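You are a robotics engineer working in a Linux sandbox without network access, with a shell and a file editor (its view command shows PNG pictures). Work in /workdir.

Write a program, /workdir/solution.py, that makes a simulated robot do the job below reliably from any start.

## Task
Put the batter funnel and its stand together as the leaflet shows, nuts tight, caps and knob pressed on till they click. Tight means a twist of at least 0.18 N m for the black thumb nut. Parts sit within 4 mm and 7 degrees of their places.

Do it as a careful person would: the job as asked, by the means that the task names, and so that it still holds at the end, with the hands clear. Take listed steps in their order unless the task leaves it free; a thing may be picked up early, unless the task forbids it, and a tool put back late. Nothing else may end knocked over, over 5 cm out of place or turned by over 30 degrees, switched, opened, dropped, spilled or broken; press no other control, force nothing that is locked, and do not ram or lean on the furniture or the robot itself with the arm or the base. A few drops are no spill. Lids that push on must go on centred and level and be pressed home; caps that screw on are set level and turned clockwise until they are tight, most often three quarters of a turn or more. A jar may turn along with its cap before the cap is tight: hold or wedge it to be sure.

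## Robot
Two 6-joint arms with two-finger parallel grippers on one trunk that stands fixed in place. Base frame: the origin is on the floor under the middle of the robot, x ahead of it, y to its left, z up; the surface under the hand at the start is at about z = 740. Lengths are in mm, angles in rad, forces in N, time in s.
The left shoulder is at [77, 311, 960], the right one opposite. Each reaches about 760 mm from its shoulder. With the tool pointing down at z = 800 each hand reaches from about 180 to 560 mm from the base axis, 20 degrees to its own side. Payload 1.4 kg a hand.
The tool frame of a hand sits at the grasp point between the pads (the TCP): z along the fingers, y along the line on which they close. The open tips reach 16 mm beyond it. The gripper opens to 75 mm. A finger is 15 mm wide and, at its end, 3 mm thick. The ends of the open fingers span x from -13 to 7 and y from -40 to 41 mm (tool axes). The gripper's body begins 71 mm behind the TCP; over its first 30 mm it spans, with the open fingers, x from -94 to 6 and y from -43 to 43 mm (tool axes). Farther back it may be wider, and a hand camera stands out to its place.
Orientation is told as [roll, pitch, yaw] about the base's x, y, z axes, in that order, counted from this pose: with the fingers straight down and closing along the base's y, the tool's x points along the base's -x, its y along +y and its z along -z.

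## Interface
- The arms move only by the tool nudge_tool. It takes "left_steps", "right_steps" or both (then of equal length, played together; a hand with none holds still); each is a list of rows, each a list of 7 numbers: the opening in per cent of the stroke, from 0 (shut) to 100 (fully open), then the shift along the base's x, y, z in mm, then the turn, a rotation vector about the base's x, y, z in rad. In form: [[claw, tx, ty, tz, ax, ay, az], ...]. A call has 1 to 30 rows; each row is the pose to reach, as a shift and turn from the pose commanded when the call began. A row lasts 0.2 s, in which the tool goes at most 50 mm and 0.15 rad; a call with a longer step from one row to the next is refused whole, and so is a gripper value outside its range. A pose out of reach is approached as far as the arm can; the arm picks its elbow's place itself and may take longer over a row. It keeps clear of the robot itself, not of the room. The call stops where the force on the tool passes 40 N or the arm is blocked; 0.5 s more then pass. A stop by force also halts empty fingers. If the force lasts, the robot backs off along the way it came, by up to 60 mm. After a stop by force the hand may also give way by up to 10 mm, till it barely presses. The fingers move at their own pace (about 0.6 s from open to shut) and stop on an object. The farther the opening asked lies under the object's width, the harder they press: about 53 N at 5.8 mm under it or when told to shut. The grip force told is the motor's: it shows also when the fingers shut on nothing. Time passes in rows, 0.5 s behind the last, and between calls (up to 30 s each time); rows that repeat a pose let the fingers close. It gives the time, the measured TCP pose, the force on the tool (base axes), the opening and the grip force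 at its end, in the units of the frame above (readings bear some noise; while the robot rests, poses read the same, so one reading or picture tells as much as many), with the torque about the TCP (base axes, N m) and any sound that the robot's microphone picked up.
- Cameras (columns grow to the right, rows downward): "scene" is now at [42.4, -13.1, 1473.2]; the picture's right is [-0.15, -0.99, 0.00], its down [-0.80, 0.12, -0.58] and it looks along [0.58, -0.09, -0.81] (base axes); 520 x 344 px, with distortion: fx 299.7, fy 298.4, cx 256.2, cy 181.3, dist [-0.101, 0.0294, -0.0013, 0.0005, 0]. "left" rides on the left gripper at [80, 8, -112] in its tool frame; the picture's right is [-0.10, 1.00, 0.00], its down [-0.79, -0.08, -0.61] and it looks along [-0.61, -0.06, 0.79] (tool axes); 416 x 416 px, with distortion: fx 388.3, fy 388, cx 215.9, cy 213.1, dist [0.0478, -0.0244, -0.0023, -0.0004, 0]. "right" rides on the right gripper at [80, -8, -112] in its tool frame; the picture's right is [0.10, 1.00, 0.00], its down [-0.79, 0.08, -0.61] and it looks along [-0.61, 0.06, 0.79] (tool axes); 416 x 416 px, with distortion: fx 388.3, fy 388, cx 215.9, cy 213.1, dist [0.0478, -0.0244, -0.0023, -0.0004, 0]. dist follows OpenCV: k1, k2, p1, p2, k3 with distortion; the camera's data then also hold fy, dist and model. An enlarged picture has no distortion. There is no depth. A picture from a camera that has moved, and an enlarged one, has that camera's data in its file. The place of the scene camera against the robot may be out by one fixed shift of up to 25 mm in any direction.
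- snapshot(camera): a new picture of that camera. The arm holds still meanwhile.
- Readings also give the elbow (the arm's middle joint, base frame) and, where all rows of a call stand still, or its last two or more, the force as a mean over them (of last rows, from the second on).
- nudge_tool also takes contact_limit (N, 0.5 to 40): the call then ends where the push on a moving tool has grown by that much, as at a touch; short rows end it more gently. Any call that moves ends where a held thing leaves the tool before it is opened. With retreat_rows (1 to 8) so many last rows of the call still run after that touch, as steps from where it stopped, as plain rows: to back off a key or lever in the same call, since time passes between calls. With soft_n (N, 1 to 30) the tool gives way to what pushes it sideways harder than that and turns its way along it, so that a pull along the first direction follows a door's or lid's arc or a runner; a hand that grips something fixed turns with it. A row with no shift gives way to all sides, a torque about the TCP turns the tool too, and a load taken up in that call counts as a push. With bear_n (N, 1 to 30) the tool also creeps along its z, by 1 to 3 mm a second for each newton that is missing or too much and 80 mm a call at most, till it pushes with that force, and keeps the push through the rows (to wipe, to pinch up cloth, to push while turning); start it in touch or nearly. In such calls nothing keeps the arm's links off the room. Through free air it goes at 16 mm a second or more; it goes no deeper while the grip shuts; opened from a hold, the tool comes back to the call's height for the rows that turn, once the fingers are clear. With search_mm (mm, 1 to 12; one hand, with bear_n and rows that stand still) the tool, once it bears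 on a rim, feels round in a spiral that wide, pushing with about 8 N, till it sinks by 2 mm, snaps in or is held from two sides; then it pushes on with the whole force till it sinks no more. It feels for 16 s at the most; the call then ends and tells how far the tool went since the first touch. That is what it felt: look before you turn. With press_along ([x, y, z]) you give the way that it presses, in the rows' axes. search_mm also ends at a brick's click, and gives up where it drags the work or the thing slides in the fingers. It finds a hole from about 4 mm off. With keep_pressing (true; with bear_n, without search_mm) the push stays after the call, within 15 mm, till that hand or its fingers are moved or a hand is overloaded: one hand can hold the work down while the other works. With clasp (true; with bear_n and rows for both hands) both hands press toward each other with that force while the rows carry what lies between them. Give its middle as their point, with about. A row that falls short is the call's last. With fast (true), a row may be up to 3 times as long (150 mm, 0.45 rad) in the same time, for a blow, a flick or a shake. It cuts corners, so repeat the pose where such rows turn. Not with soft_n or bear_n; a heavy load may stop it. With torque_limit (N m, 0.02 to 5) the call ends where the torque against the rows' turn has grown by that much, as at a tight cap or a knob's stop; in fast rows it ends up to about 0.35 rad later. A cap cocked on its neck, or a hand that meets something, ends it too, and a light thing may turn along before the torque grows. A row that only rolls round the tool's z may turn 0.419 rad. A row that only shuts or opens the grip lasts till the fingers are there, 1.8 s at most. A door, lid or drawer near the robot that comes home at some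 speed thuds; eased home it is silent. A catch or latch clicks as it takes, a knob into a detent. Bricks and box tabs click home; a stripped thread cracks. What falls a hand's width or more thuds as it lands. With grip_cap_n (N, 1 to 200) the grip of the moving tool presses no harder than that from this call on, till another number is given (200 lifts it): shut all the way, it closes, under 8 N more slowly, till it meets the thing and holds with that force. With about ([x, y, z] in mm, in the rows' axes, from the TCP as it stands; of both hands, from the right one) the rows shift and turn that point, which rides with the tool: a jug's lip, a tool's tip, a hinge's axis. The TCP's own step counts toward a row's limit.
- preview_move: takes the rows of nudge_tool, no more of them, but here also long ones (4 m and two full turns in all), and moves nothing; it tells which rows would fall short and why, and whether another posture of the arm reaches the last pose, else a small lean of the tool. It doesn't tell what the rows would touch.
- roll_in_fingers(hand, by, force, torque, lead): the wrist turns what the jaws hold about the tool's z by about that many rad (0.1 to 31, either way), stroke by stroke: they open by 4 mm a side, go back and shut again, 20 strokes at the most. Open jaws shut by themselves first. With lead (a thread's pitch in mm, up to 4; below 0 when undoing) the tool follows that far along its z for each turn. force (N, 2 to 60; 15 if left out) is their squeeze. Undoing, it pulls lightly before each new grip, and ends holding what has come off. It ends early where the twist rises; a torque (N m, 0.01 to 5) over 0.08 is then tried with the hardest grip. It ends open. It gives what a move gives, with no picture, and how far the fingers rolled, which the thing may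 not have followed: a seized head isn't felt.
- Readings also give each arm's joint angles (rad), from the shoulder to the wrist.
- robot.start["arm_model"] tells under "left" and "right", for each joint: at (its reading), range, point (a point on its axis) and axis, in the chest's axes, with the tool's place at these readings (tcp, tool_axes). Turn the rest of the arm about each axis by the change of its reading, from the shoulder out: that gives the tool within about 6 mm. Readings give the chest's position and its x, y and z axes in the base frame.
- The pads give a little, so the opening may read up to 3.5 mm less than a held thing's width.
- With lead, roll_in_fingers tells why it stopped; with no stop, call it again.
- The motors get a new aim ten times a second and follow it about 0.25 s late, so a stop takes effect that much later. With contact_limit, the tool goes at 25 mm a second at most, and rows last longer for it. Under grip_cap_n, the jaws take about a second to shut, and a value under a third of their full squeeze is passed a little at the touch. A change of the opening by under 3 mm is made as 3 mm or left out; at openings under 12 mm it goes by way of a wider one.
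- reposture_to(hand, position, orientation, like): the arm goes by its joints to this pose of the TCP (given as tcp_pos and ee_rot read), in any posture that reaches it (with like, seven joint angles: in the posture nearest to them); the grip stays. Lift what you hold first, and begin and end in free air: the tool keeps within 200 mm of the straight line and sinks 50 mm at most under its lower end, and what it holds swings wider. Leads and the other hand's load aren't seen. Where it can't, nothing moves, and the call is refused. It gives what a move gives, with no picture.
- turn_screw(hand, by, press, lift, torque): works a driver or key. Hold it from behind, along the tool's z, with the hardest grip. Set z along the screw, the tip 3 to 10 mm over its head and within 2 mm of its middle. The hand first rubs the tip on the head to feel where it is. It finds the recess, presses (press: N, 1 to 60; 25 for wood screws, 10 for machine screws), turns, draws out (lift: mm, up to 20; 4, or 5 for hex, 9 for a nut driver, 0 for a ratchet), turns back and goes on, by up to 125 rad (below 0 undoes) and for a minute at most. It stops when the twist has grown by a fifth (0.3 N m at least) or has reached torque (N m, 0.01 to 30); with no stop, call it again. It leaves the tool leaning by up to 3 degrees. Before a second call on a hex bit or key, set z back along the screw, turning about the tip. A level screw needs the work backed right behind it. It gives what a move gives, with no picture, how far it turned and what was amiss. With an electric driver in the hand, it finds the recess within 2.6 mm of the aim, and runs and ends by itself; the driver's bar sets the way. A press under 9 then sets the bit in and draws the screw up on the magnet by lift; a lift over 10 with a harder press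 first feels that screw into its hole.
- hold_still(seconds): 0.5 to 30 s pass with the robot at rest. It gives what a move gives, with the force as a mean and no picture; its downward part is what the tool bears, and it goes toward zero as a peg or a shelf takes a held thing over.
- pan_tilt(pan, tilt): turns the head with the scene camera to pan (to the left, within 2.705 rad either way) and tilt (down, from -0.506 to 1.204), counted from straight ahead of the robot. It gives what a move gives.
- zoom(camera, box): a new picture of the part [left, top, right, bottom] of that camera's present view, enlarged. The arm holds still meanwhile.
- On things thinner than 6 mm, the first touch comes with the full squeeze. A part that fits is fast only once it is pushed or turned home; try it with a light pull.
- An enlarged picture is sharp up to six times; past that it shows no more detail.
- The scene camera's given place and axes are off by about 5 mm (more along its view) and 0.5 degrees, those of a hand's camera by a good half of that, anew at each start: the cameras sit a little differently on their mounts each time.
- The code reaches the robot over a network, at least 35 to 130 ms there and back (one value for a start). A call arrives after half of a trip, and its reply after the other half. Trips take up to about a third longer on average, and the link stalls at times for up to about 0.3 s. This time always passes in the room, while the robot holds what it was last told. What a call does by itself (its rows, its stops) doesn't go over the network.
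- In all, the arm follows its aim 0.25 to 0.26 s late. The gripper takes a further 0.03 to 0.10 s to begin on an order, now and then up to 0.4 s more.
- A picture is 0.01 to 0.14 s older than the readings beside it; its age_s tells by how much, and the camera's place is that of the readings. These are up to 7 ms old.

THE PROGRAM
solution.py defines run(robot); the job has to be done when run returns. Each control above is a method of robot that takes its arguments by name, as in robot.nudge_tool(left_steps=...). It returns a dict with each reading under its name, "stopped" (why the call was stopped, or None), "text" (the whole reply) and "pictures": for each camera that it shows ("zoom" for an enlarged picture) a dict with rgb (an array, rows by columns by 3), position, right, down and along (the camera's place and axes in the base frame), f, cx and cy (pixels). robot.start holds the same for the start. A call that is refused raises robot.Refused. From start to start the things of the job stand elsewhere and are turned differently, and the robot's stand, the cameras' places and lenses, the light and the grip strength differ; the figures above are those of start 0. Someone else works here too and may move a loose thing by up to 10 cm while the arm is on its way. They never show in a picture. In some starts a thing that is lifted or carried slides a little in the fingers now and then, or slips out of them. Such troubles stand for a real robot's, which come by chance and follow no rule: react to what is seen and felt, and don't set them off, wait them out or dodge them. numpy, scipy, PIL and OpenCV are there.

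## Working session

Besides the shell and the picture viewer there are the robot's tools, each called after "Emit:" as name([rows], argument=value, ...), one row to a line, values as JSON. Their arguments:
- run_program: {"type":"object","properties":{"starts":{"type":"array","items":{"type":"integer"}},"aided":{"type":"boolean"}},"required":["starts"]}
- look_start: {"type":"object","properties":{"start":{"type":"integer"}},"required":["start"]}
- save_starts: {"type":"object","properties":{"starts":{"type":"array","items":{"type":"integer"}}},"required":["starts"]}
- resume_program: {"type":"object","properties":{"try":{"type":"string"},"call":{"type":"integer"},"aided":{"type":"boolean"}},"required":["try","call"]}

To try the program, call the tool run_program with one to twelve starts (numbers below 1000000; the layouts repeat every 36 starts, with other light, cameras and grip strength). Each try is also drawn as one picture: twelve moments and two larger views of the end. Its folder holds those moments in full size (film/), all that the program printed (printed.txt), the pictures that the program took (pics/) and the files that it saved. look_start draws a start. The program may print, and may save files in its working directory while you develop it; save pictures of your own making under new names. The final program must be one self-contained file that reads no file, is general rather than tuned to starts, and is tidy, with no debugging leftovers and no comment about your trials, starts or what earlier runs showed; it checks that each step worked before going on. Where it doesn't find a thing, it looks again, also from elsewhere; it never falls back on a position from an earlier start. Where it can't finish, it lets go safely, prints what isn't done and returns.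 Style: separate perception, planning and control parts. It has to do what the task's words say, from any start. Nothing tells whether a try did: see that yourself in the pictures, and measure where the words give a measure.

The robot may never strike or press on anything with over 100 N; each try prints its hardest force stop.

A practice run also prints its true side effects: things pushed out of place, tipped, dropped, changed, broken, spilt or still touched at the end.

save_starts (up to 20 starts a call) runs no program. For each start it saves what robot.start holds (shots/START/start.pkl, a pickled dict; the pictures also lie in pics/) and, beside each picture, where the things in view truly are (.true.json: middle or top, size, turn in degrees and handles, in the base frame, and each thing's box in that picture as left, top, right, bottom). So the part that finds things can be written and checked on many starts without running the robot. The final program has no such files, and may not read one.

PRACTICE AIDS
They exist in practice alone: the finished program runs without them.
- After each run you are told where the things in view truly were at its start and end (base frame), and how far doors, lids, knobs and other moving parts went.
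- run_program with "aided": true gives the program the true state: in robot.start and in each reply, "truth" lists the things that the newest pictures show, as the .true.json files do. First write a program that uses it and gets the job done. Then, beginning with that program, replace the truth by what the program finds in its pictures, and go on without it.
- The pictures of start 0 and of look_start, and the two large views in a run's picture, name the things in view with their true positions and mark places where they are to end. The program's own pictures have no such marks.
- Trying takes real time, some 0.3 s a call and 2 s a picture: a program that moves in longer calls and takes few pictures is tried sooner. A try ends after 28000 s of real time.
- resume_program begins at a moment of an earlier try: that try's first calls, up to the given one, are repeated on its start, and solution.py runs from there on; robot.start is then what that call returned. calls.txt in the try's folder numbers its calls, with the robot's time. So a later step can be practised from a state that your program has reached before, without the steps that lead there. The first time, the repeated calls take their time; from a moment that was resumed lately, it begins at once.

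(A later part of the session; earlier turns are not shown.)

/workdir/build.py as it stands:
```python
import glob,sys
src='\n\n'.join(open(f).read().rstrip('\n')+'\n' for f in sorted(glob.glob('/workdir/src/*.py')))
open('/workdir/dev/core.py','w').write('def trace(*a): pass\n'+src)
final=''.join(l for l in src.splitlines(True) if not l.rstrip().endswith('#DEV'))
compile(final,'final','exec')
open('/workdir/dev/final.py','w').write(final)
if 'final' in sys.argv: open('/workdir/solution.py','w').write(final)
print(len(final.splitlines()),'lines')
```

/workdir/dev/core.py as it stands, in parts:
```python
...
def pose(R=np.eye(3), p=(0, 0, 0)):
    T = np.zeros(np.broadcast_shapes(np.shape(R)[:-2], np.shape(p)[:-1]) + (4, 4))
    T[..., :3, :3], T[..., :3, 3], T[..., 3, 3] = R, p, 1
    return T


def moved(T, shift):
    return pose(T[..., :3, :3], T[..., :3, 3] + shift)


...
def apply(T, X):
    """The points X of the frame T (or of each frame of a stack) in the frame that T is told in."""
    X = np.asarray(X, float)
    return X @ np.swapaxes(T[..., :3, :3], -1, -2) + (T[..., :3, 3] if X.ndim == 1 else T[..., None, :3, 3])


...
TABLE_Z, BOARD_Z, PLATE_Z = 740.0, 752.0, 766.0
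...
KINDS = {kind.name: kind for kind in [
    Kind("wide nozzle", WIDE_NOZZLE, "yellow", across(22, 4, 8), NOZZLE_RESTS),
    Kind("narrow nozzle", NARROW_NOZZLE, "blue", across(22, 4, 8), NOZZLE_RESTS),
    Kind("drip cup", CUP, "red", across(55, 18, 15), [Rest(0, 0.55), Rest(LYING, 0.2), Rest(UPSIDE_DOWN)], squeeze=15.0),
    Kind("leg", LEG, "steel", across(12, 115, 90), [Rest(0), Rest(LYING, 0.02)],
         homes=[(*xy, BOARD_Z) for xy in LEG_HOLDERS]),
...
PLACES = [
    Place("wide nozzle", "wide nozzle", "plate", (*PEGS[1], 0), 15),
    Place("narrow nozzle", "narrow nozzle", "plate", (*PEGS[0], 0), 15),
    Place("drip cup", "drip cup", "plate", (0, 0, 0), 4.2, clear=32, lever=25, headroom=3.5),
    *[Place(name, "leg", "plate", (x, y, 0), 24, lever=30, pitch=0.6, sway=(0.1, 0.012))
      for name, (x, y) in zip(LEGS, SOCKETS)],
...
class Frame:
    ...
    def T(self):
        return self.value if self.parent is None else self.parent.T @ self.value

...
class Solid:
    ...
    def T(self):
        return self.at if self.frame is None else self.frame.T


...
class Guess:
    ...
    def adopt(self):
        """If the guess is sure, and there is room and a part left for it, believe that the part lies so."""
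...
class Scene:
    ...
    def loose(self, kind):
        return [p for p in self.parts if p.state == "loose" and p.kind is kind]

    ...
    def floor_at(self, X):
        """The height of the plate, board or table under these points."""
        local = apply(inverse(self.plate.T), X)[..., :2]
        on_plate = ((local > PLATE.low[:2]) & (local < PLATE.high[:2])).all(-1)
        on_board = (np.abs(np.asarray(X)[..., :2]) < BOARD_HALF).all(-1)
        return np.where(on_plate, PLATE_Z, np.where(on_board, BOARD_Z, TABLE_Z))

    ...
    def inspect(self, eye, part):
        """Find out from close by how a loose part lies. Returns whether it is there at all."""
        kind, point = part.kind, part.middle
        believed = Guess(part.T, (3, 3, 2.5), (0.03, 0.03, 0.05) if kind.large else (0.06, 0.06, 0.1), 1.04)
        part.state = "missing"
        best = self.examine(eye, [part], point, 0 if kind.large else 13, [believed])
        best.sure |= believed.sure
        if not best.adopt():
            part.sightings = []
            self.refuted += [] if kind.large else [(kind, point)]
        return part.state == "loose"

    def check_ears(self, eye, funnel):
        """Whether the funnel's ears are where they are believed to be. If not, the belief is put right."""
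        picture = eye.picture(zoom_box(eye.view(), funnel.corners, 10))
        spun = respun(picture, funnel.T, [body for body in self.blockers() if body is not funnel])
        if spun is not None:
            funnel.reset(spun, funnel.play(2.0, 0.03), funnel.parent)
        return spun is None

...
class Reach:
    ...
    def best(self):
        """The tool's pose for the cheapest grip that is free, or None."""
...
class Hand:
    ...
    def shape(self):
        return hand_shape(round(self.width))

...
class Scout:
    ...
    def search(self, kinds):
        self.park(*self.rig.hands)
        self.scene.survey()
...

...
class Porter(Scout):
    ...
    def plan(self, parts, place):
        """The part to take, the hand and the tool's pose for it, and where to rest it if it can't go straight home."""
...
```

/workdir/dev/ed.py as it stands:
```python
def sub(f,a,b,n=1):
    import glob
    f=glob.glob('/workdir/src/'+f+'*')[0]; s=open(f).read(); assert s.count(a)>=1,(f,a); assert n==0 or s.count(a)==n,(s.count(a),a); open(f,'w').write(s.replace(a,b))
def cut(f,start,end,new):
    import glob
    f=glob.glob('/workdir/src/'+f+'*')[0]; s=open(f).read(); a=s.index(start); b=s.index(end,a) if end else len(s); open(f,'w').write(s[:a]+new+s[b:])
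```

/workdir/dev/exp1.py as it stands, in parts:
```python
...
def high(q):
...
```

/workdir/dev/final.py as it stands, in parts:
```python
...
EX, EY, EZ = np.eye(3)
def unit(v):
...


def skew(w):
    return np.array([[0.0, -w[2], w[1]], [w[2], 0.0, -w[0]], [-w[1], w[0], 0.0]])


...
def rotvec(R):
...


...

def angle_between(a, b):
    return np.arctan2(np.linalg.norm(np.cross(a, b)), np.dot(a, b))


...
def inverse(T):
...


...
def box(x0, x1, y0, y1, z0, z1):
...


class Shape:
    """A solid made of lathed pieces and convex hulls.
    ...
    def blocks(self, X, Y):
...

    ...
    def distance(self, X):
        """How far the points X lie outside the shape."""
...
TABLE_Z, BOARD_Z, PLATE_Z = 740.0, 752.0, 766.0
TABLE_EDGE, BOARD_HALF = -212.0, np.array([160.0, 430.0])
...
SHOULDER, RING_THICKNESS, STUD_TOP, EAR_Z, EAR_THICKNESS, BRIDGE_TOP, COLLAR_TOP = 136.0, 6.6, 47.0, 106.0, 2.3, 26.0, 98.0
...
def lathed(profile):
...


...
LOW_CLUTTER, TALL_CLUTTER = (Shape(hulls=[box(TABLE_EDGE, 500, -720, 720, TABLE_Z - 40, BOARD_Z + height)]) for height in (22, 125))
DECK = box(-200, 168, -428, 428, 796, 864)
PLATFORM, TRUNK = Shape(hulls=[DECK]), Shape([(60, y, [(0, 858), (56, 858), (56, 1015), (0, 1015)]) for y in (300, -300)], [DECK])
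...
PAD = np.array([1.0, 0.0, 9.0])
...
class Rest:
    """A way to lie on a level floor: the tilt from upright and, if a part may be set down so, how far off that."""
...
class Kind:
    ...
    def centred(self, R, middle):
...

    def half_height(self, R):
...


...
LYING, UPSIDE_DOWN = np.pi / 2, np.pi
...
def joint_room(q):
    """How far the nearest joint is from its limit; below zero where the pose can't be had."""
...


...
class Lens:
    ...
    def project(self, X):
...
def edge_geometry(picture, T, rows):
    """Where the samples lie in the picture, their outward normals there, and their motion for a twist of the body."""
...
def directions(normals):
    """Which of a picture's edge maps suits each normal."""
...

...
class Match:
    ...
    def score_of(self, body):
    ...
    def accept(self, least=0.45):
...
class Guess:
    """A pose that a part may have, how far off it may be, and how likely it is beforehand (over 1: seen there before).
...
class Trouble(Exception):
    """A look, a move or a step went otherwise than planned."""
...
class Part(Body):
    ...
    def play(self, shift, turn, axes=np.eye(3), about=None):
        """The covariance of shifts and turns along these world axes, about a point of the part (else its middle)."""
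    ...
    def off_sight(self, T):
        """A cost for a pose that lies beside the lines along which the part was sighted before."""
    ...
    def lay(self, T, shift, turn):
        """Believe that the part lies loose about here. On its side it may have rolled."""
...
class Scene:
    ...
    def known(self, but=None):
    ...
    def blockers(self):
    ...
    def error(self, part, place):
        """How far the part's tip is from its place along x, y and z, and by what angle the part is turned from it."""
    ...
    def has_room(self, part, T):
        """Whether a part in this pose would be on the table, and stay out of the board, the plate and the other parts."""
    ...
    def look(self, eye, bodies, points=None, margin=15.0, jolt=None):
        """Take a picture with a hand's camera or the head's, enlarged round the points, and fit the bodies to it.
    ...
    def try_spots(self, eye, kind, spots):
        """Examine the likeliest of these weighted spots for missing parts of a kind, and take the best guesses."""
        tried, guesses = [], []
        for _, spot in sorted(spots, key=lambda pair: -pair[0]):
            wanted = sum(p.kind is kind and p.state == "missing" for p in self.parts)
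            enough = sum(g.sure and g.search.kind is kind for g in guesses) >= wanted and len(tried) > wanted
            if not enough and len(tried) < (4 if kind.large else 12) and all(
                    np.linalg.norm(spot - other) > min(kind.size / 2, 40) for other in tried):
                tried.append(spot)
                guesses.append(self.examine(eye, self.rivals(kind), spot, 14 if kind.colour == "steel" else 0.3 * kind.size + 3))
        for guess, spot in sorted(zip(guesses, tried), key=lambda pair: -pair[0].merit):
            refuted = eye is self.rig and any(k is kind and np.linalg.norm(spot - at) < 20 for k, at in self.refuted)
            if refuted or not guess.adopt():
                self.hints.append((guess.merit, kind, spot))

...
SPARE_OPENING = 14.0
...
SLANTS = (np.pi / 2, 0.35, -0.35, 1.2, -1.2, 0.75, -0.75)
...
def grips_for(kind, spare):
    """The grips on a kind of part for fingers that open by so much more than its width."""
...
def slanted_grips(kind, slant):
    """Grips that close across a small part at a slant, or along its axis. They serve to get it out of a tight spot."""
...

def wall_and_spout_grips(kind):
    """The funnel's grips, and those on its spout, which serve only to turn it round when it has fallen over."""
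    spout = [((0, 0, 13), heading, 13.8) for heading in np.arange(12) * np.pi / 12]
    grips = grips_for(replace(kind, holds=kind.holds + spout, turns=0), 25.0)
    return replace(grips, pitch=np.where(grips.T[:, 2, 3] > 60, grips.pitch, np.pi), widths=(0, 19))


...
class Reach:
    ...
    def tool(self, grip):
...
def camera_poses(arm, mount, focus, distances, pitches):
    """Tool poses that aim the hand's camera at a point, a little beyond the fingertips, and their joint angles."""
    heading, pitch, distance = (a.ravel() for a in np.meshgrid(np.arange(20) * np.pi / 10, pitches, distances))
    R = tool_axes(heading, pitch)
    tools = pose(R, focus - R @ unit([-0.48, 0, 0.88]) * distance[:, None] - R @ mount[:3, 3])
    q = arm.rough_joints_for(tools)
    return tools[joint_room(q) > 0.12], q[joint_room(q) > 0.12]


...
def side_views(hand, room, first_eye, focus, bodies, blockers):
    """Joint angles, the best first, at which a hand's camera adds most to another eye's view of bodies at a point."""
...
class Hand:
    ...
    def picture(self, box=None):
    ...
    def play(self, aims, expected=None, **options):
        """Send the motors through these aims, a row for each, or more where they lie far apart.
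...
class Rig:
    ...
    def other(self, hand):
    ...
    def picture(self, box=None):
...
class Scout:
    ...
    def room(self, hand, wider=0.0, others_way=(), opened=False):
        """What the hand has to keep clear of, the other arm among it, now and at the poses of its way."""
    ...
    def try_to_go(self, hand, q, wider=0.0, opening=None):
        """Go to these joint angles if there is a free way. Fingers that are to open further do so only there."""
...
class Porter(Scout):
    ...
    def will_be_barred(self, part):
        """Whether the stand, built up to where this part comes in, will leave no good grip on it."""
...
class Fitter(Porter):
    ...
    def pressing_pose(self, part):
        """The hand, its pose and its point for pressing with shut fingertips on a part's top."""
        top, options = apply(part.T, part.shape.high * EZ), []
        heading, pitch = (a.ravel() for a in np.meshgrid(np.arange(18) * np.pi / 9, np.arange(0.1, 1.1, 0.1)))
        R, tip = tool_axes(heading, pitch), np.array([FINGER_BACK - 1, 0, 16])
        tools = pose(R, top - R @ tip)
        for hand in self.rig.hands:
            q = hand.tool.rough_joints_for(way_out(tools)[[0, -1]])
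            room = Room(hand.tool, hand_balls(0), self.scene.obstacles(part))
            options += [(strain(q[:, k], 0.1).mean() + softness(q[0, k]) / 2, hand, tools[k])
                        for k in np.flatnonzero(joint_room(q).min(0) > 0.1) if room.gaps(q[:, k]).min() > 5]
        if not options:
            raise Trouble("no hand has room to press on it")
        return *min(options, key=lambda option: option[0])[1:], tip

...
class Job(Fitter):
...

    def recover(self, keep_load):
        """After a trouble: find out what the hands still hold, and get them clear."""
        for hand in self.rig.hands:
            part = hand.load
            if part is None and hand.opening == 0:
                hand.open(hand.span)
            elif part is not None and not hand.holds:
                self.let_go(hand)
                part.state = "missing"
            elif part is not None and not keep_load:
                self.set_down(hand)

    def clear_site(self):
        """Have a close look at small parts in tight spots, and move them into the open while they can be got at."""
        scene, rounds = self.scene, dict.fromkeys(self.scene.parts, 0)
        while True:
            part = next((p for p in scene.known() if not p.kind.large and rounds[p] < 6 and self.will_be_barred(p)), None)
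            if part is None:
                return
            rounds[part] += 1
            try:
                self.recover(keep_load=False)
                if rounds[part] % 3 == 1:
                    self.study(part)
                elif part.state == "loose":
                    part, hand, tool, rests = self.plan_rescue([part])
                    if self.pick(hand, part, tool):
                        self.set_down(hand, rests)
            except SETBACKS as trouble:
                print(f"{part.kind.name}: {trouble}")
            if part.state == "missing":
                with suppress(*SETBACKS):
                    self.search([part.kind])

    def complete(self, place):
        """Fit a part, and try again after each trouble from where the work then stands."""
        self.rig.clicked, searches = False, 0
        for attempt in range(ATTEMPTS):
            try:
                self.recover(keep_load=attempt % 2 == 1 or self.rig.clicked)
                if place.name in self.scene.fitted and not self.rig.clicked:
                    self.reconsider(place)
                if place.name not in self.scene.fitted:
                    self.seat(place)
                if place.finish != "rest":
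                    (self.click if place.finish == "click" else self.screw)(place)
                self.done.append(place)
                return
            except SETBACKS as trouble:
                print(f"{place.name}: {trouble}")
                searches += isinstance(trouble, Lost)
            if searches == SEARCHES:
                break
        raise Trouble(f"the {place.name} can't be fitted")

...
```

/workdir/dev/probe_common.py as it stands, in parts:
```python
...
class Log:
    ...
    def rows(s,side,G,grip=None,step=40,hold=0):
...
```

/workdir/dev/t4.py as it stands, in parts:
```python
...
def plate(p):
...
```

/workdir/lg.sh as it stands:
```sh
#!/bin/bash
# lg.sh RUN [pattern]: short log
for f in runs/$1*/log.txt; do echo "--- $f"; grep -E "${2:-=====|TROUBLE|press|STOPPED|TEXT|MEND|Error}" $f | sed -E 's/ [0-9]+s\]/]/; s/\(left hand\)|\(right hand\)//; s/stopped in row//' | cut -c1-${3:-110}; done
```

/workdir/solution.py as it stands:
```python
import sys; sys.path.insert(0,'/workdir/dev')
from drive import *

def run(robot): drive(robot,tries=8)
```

```bash
cd /workdir/dev && python3 - <<'E'
from ed import *
sub('g_','''        if not best.adopt():
            part.sightings = []
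            self.refuted += [] if kind.large else [(kind, point)]
        return part.state == "loose"
''','''        if not best.adopt():
            part.sightings = []
            self.refuted += [] if kind.large else [(kind, point)]
        elif not kind.large:
            self.unsink(part, best.search.eye)
        return part.state == "loose"

    def unsink(self, part, eye):
        """If a part seems to lie in the floor, believe it so much nearer to the eye that it lies on it."""
        skin, ray = apply(part.T, part.shape.skin), eye - part.middle
        part.value = moved(part.value, np.clip(self.floor_at(skin).min() - skin[:, 2].min(), 0, 3) * ray / ray[2])
''')
E
cd .. && python3 build.py && cd dev && cat > t60.py <<'E'
from t46 import *
import time
job=off('051_start34/ck/0720_t.pkl'); STATE['job']=job; sc=job.scene
sc.leaflet.at=pose(p=[210,35,TABLE_Z])
part=sc.loose(KINDS['spring'])[0]; sc.unsink(part,job.rig.hands[1].camera.T[:3,3]); print(part.middle,part.parent)
r=job.plan([part],PLACES[12]); print(r and (r[1].side,r[2][:3,2],len(r[3])))
E
python3 t60.py; tail -1 log.txt; cd ..; ./lg.sh 051_start32 'spring|TROUBLE' | tail -32 | cut -c1-150; ./lg.sh 051_start33 'spring|TROUBLE' | tail -12| cut -c1-150
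```

```text
3082 lines
[ 194.97 -260.83  747.35] None
('right', array([ 0.26,  0.03, -0.97]), 1)
[720 788s] plan spring right 20.9 15.0 19.8 0.6 False [ 194.97 -260.83  747.35] 88.0
--- runs/051_start32/log.txt
[50] ident 31 head spring OK [ 168.6 -183.5  752. ] [ing 59 e0.60 c0.80 g0.85 m741.1] [ing 0 e0.71 c0.76 g0.77
[700] ===== spring
[702] look 311 head 0.00 s0.0 spring:0.00/0/0.0
[703] plan spring right 12.97 41.0 27.8 1 True [ 169.7 -183.9  752.9] 60.0
[706] ident 313 r spring OK [ 194.5 -194.1  746.8] [ing 90 e0.61 c0.87 g0.39 m4538] [ing 154 e0.65 c0.68 g0.35
[708] look 315 head 0.00 s0.0 spring:0.00/0/0.0
[709] plan spring right 19.12 42.0 19.8 0.6 False [ 194.6 -194.1  746.9] 90.0
[713] ident 317 r spring OK [ 168.1 -185.3  752.6] [ing 0 e0.57 c0.68 g0.91 m4544] [ing 89 e0.57 c0.72 g0.97 m
[715] look 319 head 0.66 s1.8 spring:0.66/67/2.2
[716] plan spring right 7.27 40.0 27.8 1 True [ 167.4 -183.4  752.6] 0.0
[718] ident 321 r spring no [ 168.  -182.8  754.1] [ing 5 e0.77 c0.32 g0.09 m5721] [ing 90 e0.60 c0.20 g-0.01 
[718] TROUBLE spring it isn't where it was seen
[742] ident 329 head spring OK [ 165.9 -183.9  754.2] [ing 9 e0.67 c0.78 g0.79 m690.6] [ing 59 e0.64 c0.79 g0.
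[763] ident 330 r spring no [ 167.3 -183.1  753.1] [ing 1 e0.71 c0.67 g0.60 m5366] [ing 90 e0.63 c0.42 g0.02 m
[775] ident 331 r spring no [ 166.8 -182.7  753.1] [ing 1 e0.72 c0.55 g0.58 m5553] [ing 90 e0.49 c0.10 g0.18 m
[792] TROUBLE spring it is nowhere to be seen
[816] ident 339 head spring no [ 167.3 -183.2  753. ] [ing 0 e0.66 c0.66 g0.60 m554.8] [ing 60 e0.63 c0.71 g0.
[837] ident 340 r spring no [ 167.  -183.1  753.1] [ing 1 e0.72 c0.65 g0.53 m5220] [ing 91 e0.64 c0.27 g0.11 m
[849] ident 341 r spring no [ 167.3 -182.8  753. ] [ing 1 e0.72 c0.40 g0.43 m5148] [ing 90 e0.47 c0.14 g0.12 m
[866] TROUBLE spring it is nowhere to be seen
[890] ident 349 head spring no [ 167.3 -183.2  753. ] [ing 0 e0.63 c0.66 g0.59 m534.4] [ing 60 e0.64 c0.71 g0.
[911] ident 350 r spring no [ 167.1 -183.   753. ] [ing 1 e0.70 c0.62 g0.46 m5155] [ing 90 e0.59 c0.27 g0.11 m
[923] ident 351 r spring no [ 167.2 -181.4  757. ] [ing 166 e0.84 c0.41 g0.30 m5849] [ing 91 e0.47 c0.19 g0.06
[940] TROUBLE spring it is nowhere to be seen
core.Trouble: the spring can't be fitted
[759] ident 317 head spring OK [ 150.2 -253.2  765. ] [ing 0 e0.76 c0.88 g1.83 m1803] [ing 90 e0.78 c0.91 g1.8
[762] ident 318 r spring no [ 297.8 -295.   748.1] [ing 90 e0.51 c-0.06 g0.05 m1935] [ing 90 e0.41 c0.10 g0.03
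[779] ident 319 r spring no [209.6 -71.2 747. ] [ing 90 e0.60 c0.16 g0.37 m3759] [ing 90 e0.65 c0.18 g0.23 m28
[803] TROUBLE spring it is nowhere to be seen
[827] ident 327 head spring OK [ 150.3 -253.2  765.1] [ing 0 e0.76 c0.90 g1.88 m1860] [ing 90 e0.75 c0.92 g1.9
[830] ident 328 r spring no [ 298.1 -294.9  748.2] [ing 90 e0.51 c-0.07 g0.07 m1922] [ing 90 e0.39 c0.07 g0.04
[847] ident 329 r spring no [209.7 -70.9 747. ] [ing 90 e0.62 c0.17 g0.39 m3771] [ing 0 e0.44 c0.05 g0.21 m260
[871] TROUBLE spring it is nowhere to be seen
[895] ident 337 head spring OK [ 150.2 -253.3  765. ] [ing 0 e0.80 c0.88 g1.81 m1796] [ing 90 e0.77 c0.90 g1.8
[914] ident 338 r spring no [209.9 -71.5 747.1] [ing 90 e0.62 c0.09 g0.40 m3670] [ing 1 e0.43 c0.28 g0.38 m312
[938] TROUBLE spring it is nowhere to be seen
core.Trouble: the spring can't be fitted
```

```bash
cd /workdir && for f in src/*.py; do awk -v f=${f:4:2} 'length>120 && !/#DEV$/ {print f":"FNR":"$0}' $f; done; grep -n "trace\|DEV\|notes" dev/final.py | head
```

```text
a_:193:            enter, leave = np.where(rate <= -1e-9, t, 0).max(1, initial=0), np.where(rate > -1e-9, t, 1).min(1, initial=1)
b_:12:SHOULDER, RING_THICKNESS, STUD_TOP, EAR_Z, EAR_THICKNESS, BRIDGE_TOP, COLLAR_TOP = 136.0, 6.6, 47.0, 106.0, 2.3, 26.0, 98.0
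b_:74:LOW_CLUTTER, TALL_CLUTTER = (Shape(hulls=[box(TABLE_EDGE, 500, -720, 720, TABLE_Z - 40, BOARD_Z + height)]) for height in (22, 125))
b_:76:PLATFORM, TRUNK = Shape(hulls=[DECK]), Shape([(60, y, [(0, 858), (56, 858), (56, 1015), (0, 1015)]) for y in (300, -300)], [DECK])
b_:90:         lathed([(0, -30), (58, -30), (58, 290), (0, 290)]), lathed([(0, -45), (60, -45), (95, 30), (95, 100), (0, 100)])]
b_:202:    Kind("drip cup", CUP, "red", across(55, 18, 15), [Rest(0, 0.55), Rest(LYING, 0.2), Rest(UPSIDE_DOWN)], squeeze=15.0),
b_:205:    Kind("carrier ring", RING, "red", RING_HOLDS, [Rest(0, 0.02)], turns=1, squeeze=50.0, homes=[(*RING_REST, BOARD_Z + 10)]),
b_:213:    Kind("thumb nut", NUT, "black", across(25, 8, 11), [Rest(0, 0.37), Rest(LYING, 0.2), Rest(UPSIDE_DOWN)], squeeze=50.0,
e_:88:        tones = cv2.remap(cv2.GaussianBlur(self.tones, (0, 0), max(width / 4, 0.8)), np.float32(line), None, cv2.INTER_LINEAR,
f_:47:                "black": np.minimum((shade - 0.5 + 1.5 * np.minimum(blue + 0.1, 0)) / 0.2, (0.35 - np.maximum(red, blue)) / 0.1),
f_:75:    x, y, yaw = (a.ravel() for a in np.meshgrid(np.arange(170, 300, 4), np.arange(-200, 200, 5), np.arange(-0.26, 0.27, 0.02)))
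f_:125:        layers = cv2.GaussianBlur(layers, (0, 0), 0.5 * step)[tuple(np.clip(np.rint(self.u), 0, picture.size - 1).astype(int).T[::-1])]
f_:143:        return cv2.GaussianBlur(np.float32(layers).reshape(self.side, self.side, -1), (0, 0), sigma).reshape(len(layers), -1)
f_:156:        lit = np.stack([np.ones(len(X))] + [np.sqrt(np.maximum(normals @ way, 0)) * ~shape.blocks(X + 0.3 * normals, X + 300 * way)
f_:249:                u, ways = picture.project(apply(T, rows[:, :3]) + shifts), directions(edge_geometry(picture, T, rows)[1])
f_:301:        return [Guess(self.kind.centred(R, middle), (1.5, 1.5, 1.5), (0.14, 0.14, 0.2), 0.93) for middle in middles[fits]]
f_:373:            guess.merit = gain + canvas.part_size ** 2 * (edges + 4 * colour + 7 * (guess.odds - 1) - self.part.off_sight(T))
g_:58:        return slack ** 2 * self.play([1.5, 0.3, 1.5], [0.012, 0.05, 0.012], hand.T[:3, :3], apply(inverse(self.value), PAD))
g_:138:        return np.r_[apply(part.T, place.tip) - apply(T, place.tip), np.linalg.norm(rotvec(part.T[:3, :3] @ T[:3, :3].T))]
g_:149:            if other.name in (place.carrier, *place.guides) or other.name == "carrier ring" and other.name in self.fitted:
g_:162:        """Whether a part in this pose would be on the table, and stay out of the board, the plate and the other parts."""
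g_:166:        near = [p for p in self.known(part) if np.linalg.norm(p.middle - skin.mean(0)) < (p.kind.size + part.kind.size) * 0.7]
g_:168:        return sunk.mean() < 0.06 and all((p.shape.distance(apply(inverse(p.T), skin)) < 0.5).mean() < 0.2 for p in near)
g_:242:            guesses = [Guess(T, (75 * lean, 75 * lean, 0.8), (lean, lean, 0.15)) for T in poses if self.has_room(part, T)]
g_:263:                guesses.append(self.examine(eye, self.rivals(kind), spot, 14 if kind.colour == "steel" else 0.3 * kind.size + 3))
g_:290:            fit = self.look(self.rig, [part], part.corners, jolt=part.play([3, 3, 0.2], 0.04) if part.kind.large else None)
h_:191:    return replace(grips_for(kind, SPARE_OPENING), T=pose(R, 10.5 * EZ - R @ [3.5, 0, 12.2]), pitch=pitches, cost=0 * pitches)
h_:240:        gaps = np.where(joint_room(q) > self.least_room / 2, self.room.gaps(np.nan_to_num(q).reshape(-1, 6)).reshape(len(q), -1), -9)
h_:292:    """The cost and the first move (hand's number, tool's pose, next stop) of the best way through up to two stopovers."""
h_:325:    worth = np.minimum(room, 50) - 0.06 * np.linalg.norm(apply(inverse(scene.rig.base.T), spots)[:, :2] - [400, 0], axis=1)
h_:392:    worth = (1 - (rays @ unit(focus - first_eye)) ** 2) / np.sqrt(distance) * np.exp(-0.1 * np.abs(q - hand.tool.q).max(1))
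i_:27:    The span is the opening with which the fingers take their present load and let it go; they hold it between the widths.
i_:159:            length = max(np.linalg.norm(T[:3, 3] - last[:3, 3]), 200 * np.linalg.norm(rotvec(T[:3, :3] @ last[:3, :3].T)))
i_:197:        """Bring a point of the tool down to the face that lies where the goal has it. Returns whether it met that spot."""
j_:82:        tools, q = camera_poses(hand.tool, hand.camera.value, self.scene.plate.T[:3, 3], (300, 380, 460), (-0.2, 0.2, 0.6))
j_:89:                if self.try_to_go(hand, goal, 25.0 if len(seen) < 2 else 5.0) and self.scene.look(hand, [self.scene.plate]).accept(0.5):
j_:139:        scene.recheck([part for part in scene.known() if part.state == "loose" and (part.kind is kind or part.kind.large)])
j_:193:            for grips in [] if part.kind.large else [grips_for(part.kind, 7), *(slanted_grips(part.kind, s) for s in SLANTS)]:
j_:308:                part.lay(kind.centred(R, [*apply(rest, kind.shape.middle)[:2], BOARD_Z + kind.half_height(R)]), (3, 3, 1), 0.05)
j_:348:        for q in side_views(helper, room, hand.camera.T[:3, 3], apply(part.T, place.tip) - 6 * EZ, bodies, self.scene.blockers())[:3]:
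j_:364:                points, margin = [part.T[:3, 3], part.T[:3, 3] + min(part.shape.high[2], 60) * EZ, mouth], part.shape.high[0] + 14
j_:366:            seen |= (fit.score_of(part) > 0.4 or len(fit.hits.get(part, ())) < 12) and fit.accept(0.4) and fit.score_of(part) > 0.4
j_:462:        """The hand that can turn a nut farthest in one stroke, and the tool's poses in it, told from the nut's place."""
j_:524:        if np.hypot(*error[:2]) > 3.5 + 8 * error[3] or error[2] + place.lever * error[3] > height + 3.5 or error[3] > lean:
j_:598:            part = next((p for p in scene.known() if not p.kind.large and rounds[p] < 6 and self.will_be_barred(p)), None)
```

```bash
cd /workdir/dev && cat > e3.py <<'E'
from ed import *
def r(p,a,b): sub(p,a,b)
r('a_','''enter, leave = np.where(rate <= -1e-9, t, 0).max(1, initial=0), np.where(rate > -1e-9, t, 1).min(1, initial=1)''','''enter = np.where(rate <= -1e-9, t, 0).max(1, initial=0)
            leave = np.where(rate > -1e-9, t, 1).min(1, initial=1)''')
r('b_','SHOULDER, RING_THICKNESS, STUD_TOP, EAR_Z, EAR_THICKNESS, BRIDGE_TOP, COLLAR_TOP = 136.0, 6.6, 47.0, 106.0, 2.3, 26.0, 98.0','SHOULDER, RING_THICKNESS, STUD_TOP = 136.0, 6.6, 47.0\nEAR_Z, EAR_THICKNESS, BRIDGE_TOP, COLLAR_TOP = 106.0, 2.3, 26.0, 98.0')
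r('b_','LOW_CLUTTER, TALL_CLUTTER = (Shape(hulls=[box(TABLE_EDGE, 500, -720, 720, TABLE_Z - 40, BOARD_Z + height)]) for height in (22, 125))','LOW_CLUTTER, TALL_CLUTTER = (Shape(hulls=[box(TABLE_EDGE, 500, -720, 720, TABLE_Z - 40, BOARD_Z + height)])\n                             for height in (22, 125))')
r('b_','PLATFORM, TRUNK = Shape(hulls=[DECK]), Shape(','PLATFORM = Shape(hulls=[DECK])\nTRUNK = Shape(')
r('b_','(0, 290)]), lathed([(0, -45)','(0, 290)]),\n         lathed([(0, -45)')
r('b_','[Rest(0, 0.55), Rest(LYING, 0.2), Rest(UPSIDE_DOWN)], squeeze=15.0),','[Rest(0, 0.55), Rest(LYING, 0.2), Rest(UPSIDE_DOWN)],\n         squeeze=15.0),')
r('b_','turns=1, squeeze=50.0, homes=','turns=1, squeeze=50.0,\n         homes=')
r('b_','Rest(UPSIDE_DOWN)], squeeze=50.0,\n         insert=7.5),','Rest(UPSIDE_DOWN)],\n         squeeze=50.0, insert=7.5),')
r('f_','"black": np.minimum((shade - 0.5 + 1.5 * np.minimum(blue + 0.1, 0)) / 0.2, (0.35','"black": np.minimum((shade - 0.5 + 1.5 * np.minimum(blue + 0.1, 0)) / 0.2,\n                                    (0.35')
r('f_','''    x, y, yaw = (a.ravel() for a in np.meshgrid(np.arange(170, 300, 4), np.arange(-200, 200, 5), np.arange(-0.26, 0.27, 0.02)))''','''    x, y, yaw = combinations(np.arange(170, 300, 4), np.arange(-200, 200, 5), np.arange(-0.26, 0.27, 0.02))''')
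r('a_','def skew(w):','def combinations(*values):\n    """Flat arrays that run through every combination of the values."""\n    return [a.ravel() for a in np.meshgrid(*values)]\n\n\ndef skew(w):')
r('h_','(a.ravel() for a in np.meshgrid(np.arange(20) * np.pi / 10, pitches, distances))','combinations(np.arange(20) * np.pi / 10, pitches, distances)')
r('j_','(a.ravel() for a in np.meshgrid(np.arange(18) * np.pi / 9, np.arange(0.1, 1.1, 0.1)))','combinations(np.arange(18) * np.pi / 9, np.arange(0.1, 1.1, 0.1))')
r('f_','''        layers = cv2.GaussianBlur(layers, (0, 0), 0.5 * step)[tuple(np.clip(np.rint(self.u), 0, picture.size - 1).astype(int).T[::-1])]''','''        columns, rows = np.clip(np.rint(self.u), 0, picture.size - 1).astype(int).T
        layers = cv2.GaussianBlur(layers, (0, 0), 0.5 * step)[rows, columns]''')
r('f_','''        return cv2.GaussianBlur(np.float32(layers).reshape(self.side, self.side, -1), (0, 0), sigma).reshape(len(layers), -1)''','''        square = np.float32(layers).reshape(self.side, self.side, -1)
        return cv2.GaussianBlur(square, (0, 0), sigma).reshape(len(layers), -1)''')
r('f_','''        lit = np.stack([np.ones(len(X))] + [np.sqrt(np.maximum(normals @ way, 0)) * ~shape.blocks(X + 0.3 * normals, X + 300 * way)
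                                            for way in self.LIGHTS @ T[:3, :3]], 1)''','''        lit = [np.sqrt(np.maximum(normals @ way, 0)) * ~shape.blocks(X + 0.3 * normals, X + 300 * way)
               for way in self.LIGHTS @ T[:3, :3]]
        lit = np.stack([np.ones(len(X)), *lit], 1)''')
r('f_','''                u, ways = picture.project(apply(T, rows[:, :3]) + shifts), directions(edge_geometry(picture, T, rows)[1])''','''                u = picture.project(apply(T, rows[:, :3]) + shifts)
                ways = directions(edge_geometry(picture, T, rows)[1])''')
r('f_','return [Guess(self.kind.centred(R, middle), (1.5, 1.5, 1.5), (0.14, 0.14, 0.2), 0.93) for middle in middles[fits]]','return [Guess(self.kind.centred(R, at), (1.5, 1.5, 1.5), (0.14, 0.14, 0.2), 0.93) for at in middles[fits]]')
r('f_','''            guess.merit = gain + canvas.part_size ** 2 * (edges + 4 * colour + 7 * (guess.odds - 1) - self.part.off_sight(T))''','''            beforehand = 7 * (guess.odds - 1) - self.part.off_sight(T)
            guess.merit = gain + canvas.part_size ** 2 * (edges + 4 * colour + beforehand)''')
r('g_','''        return slack ** 2 * self.play([1.5, 0.3, 1.5], [0.012, 0.05, 0.012], hand.T[:3, :3], apply(inverse(self.value), PAD))''','''        pad = apply(inverse(self.value), PAD)
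        return slack ** 2 * self.play([1.5, 0.3, 1.5], [0.012, 0.05, 0.012], hand.T[:3, :3], pad)''')
r('g_','''        return np.r_[apply(part.T, place.tip) - apply(T, place.tip), np.linalg.norm(rotvec(part.T[:3, :3] @ T[:3, :3].T))]''','''        return np.r_[apply(part.T, place.tip) - apply(T, place.tip), turn_between(part.T, T)]''')
r('a_','def angle_between(a, b):','def turn_between(A, B):\n    """The angle by which one pose is turned from another."""\n    return np.linalg.norm(rotvec(A[:3, :3] @ B[:3, :3].T))\n\n\ndef angle_between(a, b):')
r('i_','200 * np.linalg.norm(rotvec(T[:3, :3] @ last[:3, :3].T)))','200 * turn_between(T, last))')
r('g_','''            if other.name in (place.carrier, *place.guides) or other.name == "carrier ring" and other.name in self.fitted:''','''            if other.name in (place.carrier, *place.guides, "carrier ring") and other.name in self.fitted:''')
r('g_','"""Whether a part in this pose would be on the table, and stay out of the board, the plate and the other parts."""','"""Whether a part in this pose would be on the table, and stay out of board, plate and other parts."""')
r('g_','''        near = [p for p in self.known(part) if np.linalg.norm(p.middle - skin.mean(0)) < (p.kind.size + part.kind.size) * 0.7]
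''','''        inside = [(p.shape.distance(apply(inverse(p.T), skin)) < 0.5).mean() for p in self.known(part)
                  if np.linalg.norm(p.middle - skin.mean(0)) < (p.kind.size + part.kind.size) * 0.7]
''')
r('g_','all((p.shape.distance(apply(inverse(p.T), skin)) < 0.5).mean() < 0.2 for p in near)','max(inside, default=0) < 0.2')
r('g_','(lean, lean, 0.15)) for T in poses if self.has_room(part, T)]','(lean, lean, 0.15))\n                       for T in poses if self.has_room(part, T)]')
r('g_','''        tried, guesses = [], []
        for _, spot''','''        tried, guesses, reach = [], [], 14 if kind.colour == "steel" else 0.3 * kind.size + 3
        for _, spot''')
r('g_','spot, 14 if kind.colour == "steel" else 0.3 * kind.size + 3))','spot, reach))')
r('g_','''            fit = self.look(self.rig, [part], part.corners, jolt=part.play([3, 3, 0.2], 0.04) if part.kind.large else None)''','''            jolt = part.play([3, 3, 0.2], 0.04) if part.kind.large else None
            fit = self.look(self.rig, [part], part.corners, jolt=jolt)''')
r('h_','''    return replace(grips_for(kind, SPARE_OPENING), T=pose(R, 10.5 * EZ - R @ [3.5, 0, 12.2]), pitch=pitches, cost=0 * pitches)''','''    poses = pose(R, 10.5 * EZ - R @ [3.5, 0, 12.2])
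    return replace(grips_for(kind, SPARE_OPENING), T=poses, pitch=pitches, cost=0 * pitches)''')
r('h_','''        gaps = np.where(joint_room(q) > self.least_room / 2, self.room.gaps(np.nan_to_num(q).reshape(-1, 6)).reshape(len(q), -1), -9)''','''        gaps = self.room.gaps(np.nan_to_num(q).reshape(-1, 6)).reshape(len(q), -1)
        gaps = np.where(joint_room(q) > self.least_room / 2, gaps, -9)''')
r('h_','"""The cost and the first move (hand\'s number, tool\'s pose, next stop) of the best way through up to two stopovers."""','"""The cost and first move (hand\'s number, tool\'s pose, next stop) of the best way by up to two stopovers."""')
r('h_','''    worth = np.minimum(room, 50) - 0.06 * np.linalg.norm(apply(inverse(scene.rig.base.T), spots)[:, :2] - [400, 0], axis=1)''','''    remote = np.linalg.norm(apply(inverse(scene.rig.base.T), spots)[:, :2] - [400, 0], axis=1)
    worth = np.minimum(room, 50) - 0.06 * remote''')
r('h_','''    worth = (1 - (rays @ unit(focus - first_eye)) ** 2) / np.sqrt(distance) * np.exp(-0.1 * np.abs(q - hand.tool.q).max(1))
    worth *= room.gaps(q) > 22''','''    worth = (1 - (rays @ unit(focus - first_eye)) ** 2) / np.sqrt(distance)
    worth *= np.exp(-0.1 * np.abs(q - hand.tool.q).max(1)) * (room.gaps(q) > 22)''')
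r('i_','The span is the opening with which the fingers take their present load and let it go; they hold it between the widths.','The span is the opening with which the fingers take their load and let it go; they hold it between the widths.')
r('i_','"""Bring a point of the tool down to the face that lies where the goal has it. Returns whether it met that spot."""','"""Bring a point of the tool down to a face where the goal has it. Returns whether it met that spot."""')
r('j_','''        tools, q = camera_poses(hand.tool, hand.camera.value, self.scene.plate.T[:3, 3], (300, 380, 460), (-0.2, 0.2, 0.6))''','''        plate = self.scene.plate
        tools, q = camera_poses(hand.tool, hand.camera.value, plate.T[:3, 3], (300, 380, 460), (-0.2, 0.2, 0.6))''')
r('j_','''                if self.try_to_go(hand, goal, 25.0 if len(seen) < 2 else 5.0) and self.scene.look(hand, [self.scene.plate]).accept(0.5):''','''                wider = 25.0 if len(seen) < 2 else 5.0
                if self.try_to_go(hand, goal, wider) and self.scene.look(hand, [plate]).accept(0.5):''')
r('j_','[part for part in scene.known() if part.state == "loose" and (part.kind is kind or part.kind.large)]','[p for p in scene.known() if p.state == "loose" and (p.kind is kind or p.kind.large)]')
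r('j_','''            for grips in [] if part.kind.large else [grips_for(part.kind, 7), *(slanted_grips(part.kind, s) for s in SLANTS)]:''','''            for grips in rescue_grips(part.kind):''')
r('h_','def wall_and_spout_grips(kind):','def rescue_grips(kind):\n    return [] if kind.large else [grips_for(kind, 7), *(slanted_grips(kind, slant) for slant in SLANTS)]\n\n\ndef wall_and_spout_grips(kind):')
r('j_','''                part.lay(kind.centred(R, [*apply(rest, kind.shape.middle)[:2], BOARD_Z + kind.half_height(R)]), (3, 3, 1), 0.05)''','''                middle = [*apply(rest, kind.shape.middle)[:2], BOARD_Z + kind.half_height(R)]
                part.lay(kind.centred(R, middle), (3, 3, 1), 0.05)''')
r('j_','''        for q in side_views(helper, room, hand.camera.T[:3, 3], apply(part.T, place.tip) - 6 * EZ, bodies, self.scene.blockers())[:3]:''','''        focus = apply(part.T, place.tip) - 6 * EZ
        for q in side_views(helper, room, hand.camera.T[:3, 3], focus, bodies, self.scene.blockers())[:3]:''')
r('j_','''                points, margin = [part.T[:3, 3], part.T[:3, 3] + min(part.shape.high[2], 60) * EZ, mouth], part.shape.high[0] + 14''','''                points = [part.T[:3, 3], part.T[:3, 3] + min(part.shape.high[2], 60) * EZ, mouth]
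                margin += part.shape.high[0]''')
r('j_','''            seen |= (fit.score_of(part) > 0.4 or len(fit.hits.get(part, ())) < 12) and fit.accept(0.4) and fit.score_of(part) > 0.4''','''            shows, hidden = fit.score_of(part) > 0.4, len(fit.hits.get(part, ())) < 12
            seen |= (shows or hidden) and fit.accept(0.4) and shows''')
r('j_','"""The hand that can turn a nut farthest in one stroke, and the tool\'s poses in it, told from the nut\'s place."""','"""The hand that can turn a nut farthest in one stroke, and the tool\'s poses in it, told from its place."""')
r('j_','''        if np.hypot(*error[:2]) > 3.5 + 8 * error[3] or error[2] + place.lever * error[3] > height + 3.5 or error[3] > lean:
            raise Trouble("it doesn't sit right")
        return error[2]''','''        aside, above, turn = np.hypot(*error[:2]), *error[2:]
        if aside > 3.5 + 8 * turn or above + place.lever * turn > height + 3.5 or turn > lean:
            raise Trouble("it doesn't sit right")
        return above''')
r('j_','''            part = next((p for p in scene.known() if not p.kind.large and rounds[p] < 6 and self.will_be_barred(p)), None)''','''            small = (p for p in scene.known() if not p.kind.large and rounds[p] < 6)
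            part = next(filter(self.will_be_barred, small), None)''')
r('j_','''                print(f"{part.kind.name}: {trouble}")''','''                self.report(f"{part.kind.name}: {trouble}")''')
r('j_','''                print(f"{place.name}: {trouble}")''','''                self.report(f"{place.name}: {trouble}")''')
r('j_','''                self.done.append(place)
''','''                self.done.append(place)
                self.report(f"{place.name}: fitted")
''')
r('j_','''    def recover(self, keep_load):''','''    def report(self, news):
        print(f"{self.rig.reply['time_s']:.0f} s  {news}")

    def recover(self, keep_load):''')
E
python3 e3.py; cd ..; sed -n 86,90p src/e_matching.py; python3 build.py; awk 'length>120' dev/final.py
```

```text
        """How much the tones step across edges of this width (pixels), beyond the smooth shading round them."""
        line = u[:, None] + width * np.array([-1.5, -0.5, 0.5, 1.5])[:, None] * normals[:, None]
        tones = cv2.remap(cv2.GaussianBlur(self.tones, (0, 0), max(width / 4, 0.8)), np.float32(line), None, cv2.INTER_LINEAR,
                          borderMode=cv2.BORDER_REPLICATE)
        return np.linalg.norm([0.5, -1.5, 1.5, -0.5] @ tones, axis=1)
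3128 lines
        tones = cv2.remap(cv2.GaussianBlur(self.tones, (0, 0), max(width / 4, 0.8)), np.float32(line), None, cv2.INTER_LINEAR,
```

```bash
cd /workdir && ./lg.sh 051_start30 'leg|TROUBLE' | tail -75 | cut -c1-170; cat lk.py | head -30
```

```text
[609] ident 270 l leg OK [-119.  -193.7  754.9] [leg 91 e0.51 c0.25 g0.97 m0.528]
[611] look 272 head 0.00 s0.0 leg:0.00/0/0.0
[612] look 273 head 0.53 s0.8 leg:0.53/209/1.1
[616] TROUBLE left leg no hand can bring it to its place
[618] look 279 head 0.00 s0.0 leg:0.00/0/0.0
[619] look 280 head 0.52 s0.6 leg:0.52/215/0.5
[625] ident 285 l leg OK [140.8 162.  760.5] [leg 90 e0.49 c0.19 g0.97 m0.5081]
[627] ident 286 l leg OK [-118.9 -193.5  755.8] [leg 91 e0.47 c0.25 g0.97 m0.49]
[629] look 288 head 0.00 s0.0 leg:0.00/0/0.0
[630] look 289 head 0.52 s1.0 leg:0.52/211/0.9
[634] plan leg left 10.52 18.0 18 0.6 True [140.7 161.8 760.2] 90.0
[636] ident 294 l leg no [141.2 161.8 759.1] [leg 89 e0.41 c0.00 g0.55 m0.4262]
[636] TROUBLE left leg it isn't where it was seen
[638] look 296 head 0.56 s1.1 leg:0.56/213/1.0
[645] look 302 head 0.55 s0.8 leg:0.55/208/0.7
[657] ident 314 head leg no [123.2 268.1 828.6] [leg 0 e0.10 c0.00 g0.82 m0.09629]
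[658] ident 315 head leg no [123.1 326.5 828.6] [leg 1 e0.09 c0.00 g0.78 m0.08879]
[659] ident 316 head leg no [124.9 384.2 829. ] [leg 1 e0.26 c0.07 g0.77 m0.2554]
[660] ident 317 head leg no [113.6 267.8 827.7] [leg 7 e0.17 c0.00 g0.94 m0.17]
[661] ident 318 head leg no [112.7 325.1 828. ] [leg 5 e0.19 c0.00 g0.91 m0.1938]
[662] ident 319 head leg no [118.  399.5 828.9] [leg 0 e0.44 c0.00 g0.82 m0.4389]
[678] ident 320 head leg no [129.4 527.7 748.5] [leg 91 e0.46 c0.00 g0.88 m0.4455] [leg 90 e0.45 c0.00 g0.89 m
[679] ident 321 head leg no [208.8 411.3 745.3] [leg 91 e0.17 c0.05 g0.84 m0.1643]
[680] ident 322 head leg no [122.6 115.8 758.8] [leg 93 e0.62 c0.00 g0.77 m0.5913]
[681] ident 323 head leg no [-128.4  -21.8  771.5] [leg 93 e0.72 c0.20 g1.00 m0.6947] [leg 91 e0.69 c0.35 g1.0
[685] ident 324 l leg no [-112.3  -41.   770.8] [leg 90 e0.47 c0.00 g0.87 m0.4496] [leg 90 e0.20 c0.15 g0.85 m
[686] ident 325 l leg no [ -4.2 -33.3 773.6] [leg 92 e0.18 c0.00 g0.61 m0.1756]
[687] ident 326 l leg no [-22.9 -95.3 776.2] [leg 90 e0.45 c0.00 g0.74 m0.4341] [leg 89 e0.45 c0.04 g0.62 m0.4
[688] ident 327 l leg no
[691] ident 328 l leg OK [141.9 160.8 758.3] [leg 90 e0.79 c0.50 g0.56 m0.755] [leg 90 e0.50 c0.17 g0.96 m0.47
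[692] ident 329 l leg no [151.3 -13.5 758.4] [leg 87 e0.52 c0.00 g0.80 m0.4991] [leg 90 e0.45 c0.00 g0.98 m0.4
[694] ident 330 l leg OK [139.8 159.5 760.1] [leg 90 e0.53 c0.19 g0.97 m0.5509]
[696] ident 331 l leg OK [-118.9 -193.5  757.3] [leg 92 e0.48 c0.19 g0.97 m0.4991]
[698] look 333 head 0.00 s0.0 leg:0.00/0/0.0
[699] look 334 head 0.54 s1.7 leg:0.54/235/1.8
[703] plan leg left 11.46 15.0 18 0.6 True [139.9 159.4 760. ] 90.0
[706] ident 339 l leg OK [145.  159.9 759.1] [leg 91 e0.66 c0.33 g0.48 m0.6899]
[708] look 341 head 0.84 s1.2 leg:0.84/40/2.7
[709] look 342 head 0.51 s0.2 leg:0.51/225/0.2
[717] ident 347 l leg OK [145.1 157.8 758.8] [leg 91 e0.73 c0.67 g0.96 m0.7578]
[719] ident 348 l leg OK [-118.9 -193.8  757.9] [leg 93 e0.46 c0.19 g0.98 m0.4748]
[721] look 350 head 0.00 s0.0 leg:0.00/0/0.0
[722] look 351 head 0.46 s1.2 leg:0.46/240/1.0
[726] TROUBLE left leg no hand can bring it to its place
[728] look 357 head 0.00 s0.0 leg:0.00/0/0.0
[729] look 358 head 0.53 s1.1 leg:0.53/241/1.1
[735] ident 363 l leg OK [145.7 154.8 760. ] [leg 91 e0.48 c0.37 g0.97 m0.4995]
[737] ident 364 l leg no [-119.1 -194.4  757.2] [leg 93 e0.44 c0.21 g0.93 m0.4557]
[739] look 366 head 0.00 s0.0 leg:0.00/0/0.0
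[746] look 372 head 0.92 s3.0 leg:0.92/217/4.1
[758] ident 384 head leg no [122.7 269.  828.6] [leg 1 e0.09 c0.00 g0.81 m0.08969]
[759] ident 385 head leg no [123.8 326.8 828.9] [leg 1 e0.07 c0.00 g0.79 m0.07486]
[760] ident 386 head leg no [124.5 384.8 829.1] [leg 1 e0.22 c0.05 g0.77 m0.2187]
[761] ident 387 head leg no [120.5 262.4 828.4] [leg 5 e0.14 c0.00 g0.82 m0.1429]
[762] ident 388 head leg no [121.9 327.2 828.7] [leg 2 e0.12 c0.00 g0.78 m0.1174]
[763] ident 389 head leg no [117.3 398.8 828.9] [leg 0 e0.45 c0.05 g0.82 m0.4513]
[779] ident 390 head leg no [136.1 522.7 748.2] [leg 89 e0.42 c0.22 g0.85 m0.4019] [leg 91 e0.40 c0.20 g0.85 m
[780] ident 391 head leg no [209.3 408.2 745.1] [leg 92 e0.15 c0.06 g0.84 m0.1406]
[781] ident 392 head leg OK [-128.5  -36.4  771.9] [leg 89 e0.75 c0.33 g1.00 m0.7244] [leg 91 e0.70 c0.57 g1.0
[781] plan leg left 8.22 35.0 26 1 True [-128.5  -36.4  771.9] 89.0
[783] ident 393 l leg OK [-127.   -36.5  770.6] [leg 88 e0.56 c0.27 g0.56 m0.5813]
[785] look 394 l 0.39 s3.5 leg:0.39/146/2.8
[794] TROUBLE left leg the fingers missed it
[796] look 396 head 0.93 s0.1 leg:0.93/217/0.0
[797] look 397 head 0.00 s0.0 leg:0.00/0/0.0
[801] plan leg left 8.16 34.0 26 1 True [-122.7  -36.9  770.6] 87.0
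[803] ident 402 l leg OK [-124.3  -36.2  768.1] [leg 87 e0.59 c0.14 g0.54 m0.6181]
[808] look 403 l 0.60 s1.6 leg:0.60/137/3.8
[817] TROUBLE left leg the fingers missed it
[819] look 405 head 0.93 s0.0 leg:0.93/217/0.0
[820] look 406 head 0.00 s0.0 leg:0.00/0/0.0
[824] plan leg left 9.4 34.0 26 1 True [-119.5  -36.5  767. ] 86.0
[826] ident 411 l leg no
[826] TROUBLE left leg it isn't where it was seen
core.Trouble: the left leg can't be fitted
"""lk.py size RUN:ids RUN:ids ...   (old form: RUN ids size)"""
import sys,glob,cv2,numpy as np
a=sys.argv[1:]
if not a[0].isdigit(): a=[a[2] if len(a)>2 else '300',a[0]+':'+a[1]]
size=int(a[0]); files=[]
for g in a[1:]:
    r,ids=g.split(':'); d=sorted(glob.glob('/workdir/runs/'+r.replace('.','_start')))[-1]
    for x in ids.split(','):
        if x.endswith('r'): files.append(f'{d}/looks/{int(x[:-1]):03d}r.jpg')
        else: files+=[f'{d}/looks/{i:03d}.jpg' for i in range(int(x.split('-')[0]),int(x.split('-')[-1])+1)]
cols=min(len(files),1500//size)
M=np.zeros((size*((len(files)+cols-1)//cols),size*cols,3),np.uint8)
for k,f in enumerate(files):
    im=cv2.imread(f)
    if im is None: continue
    im=cv2.resize(im,(size,size*im.shape[0]//im.shape[1]),interpolation=cv2.INTER_AREA); M[k//cols*size:k//cols*size+im.shape[0],k%cols*size:k%cols*size+size]=im
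cv2.imwrite('/workdir/pics/a.png',M)
```

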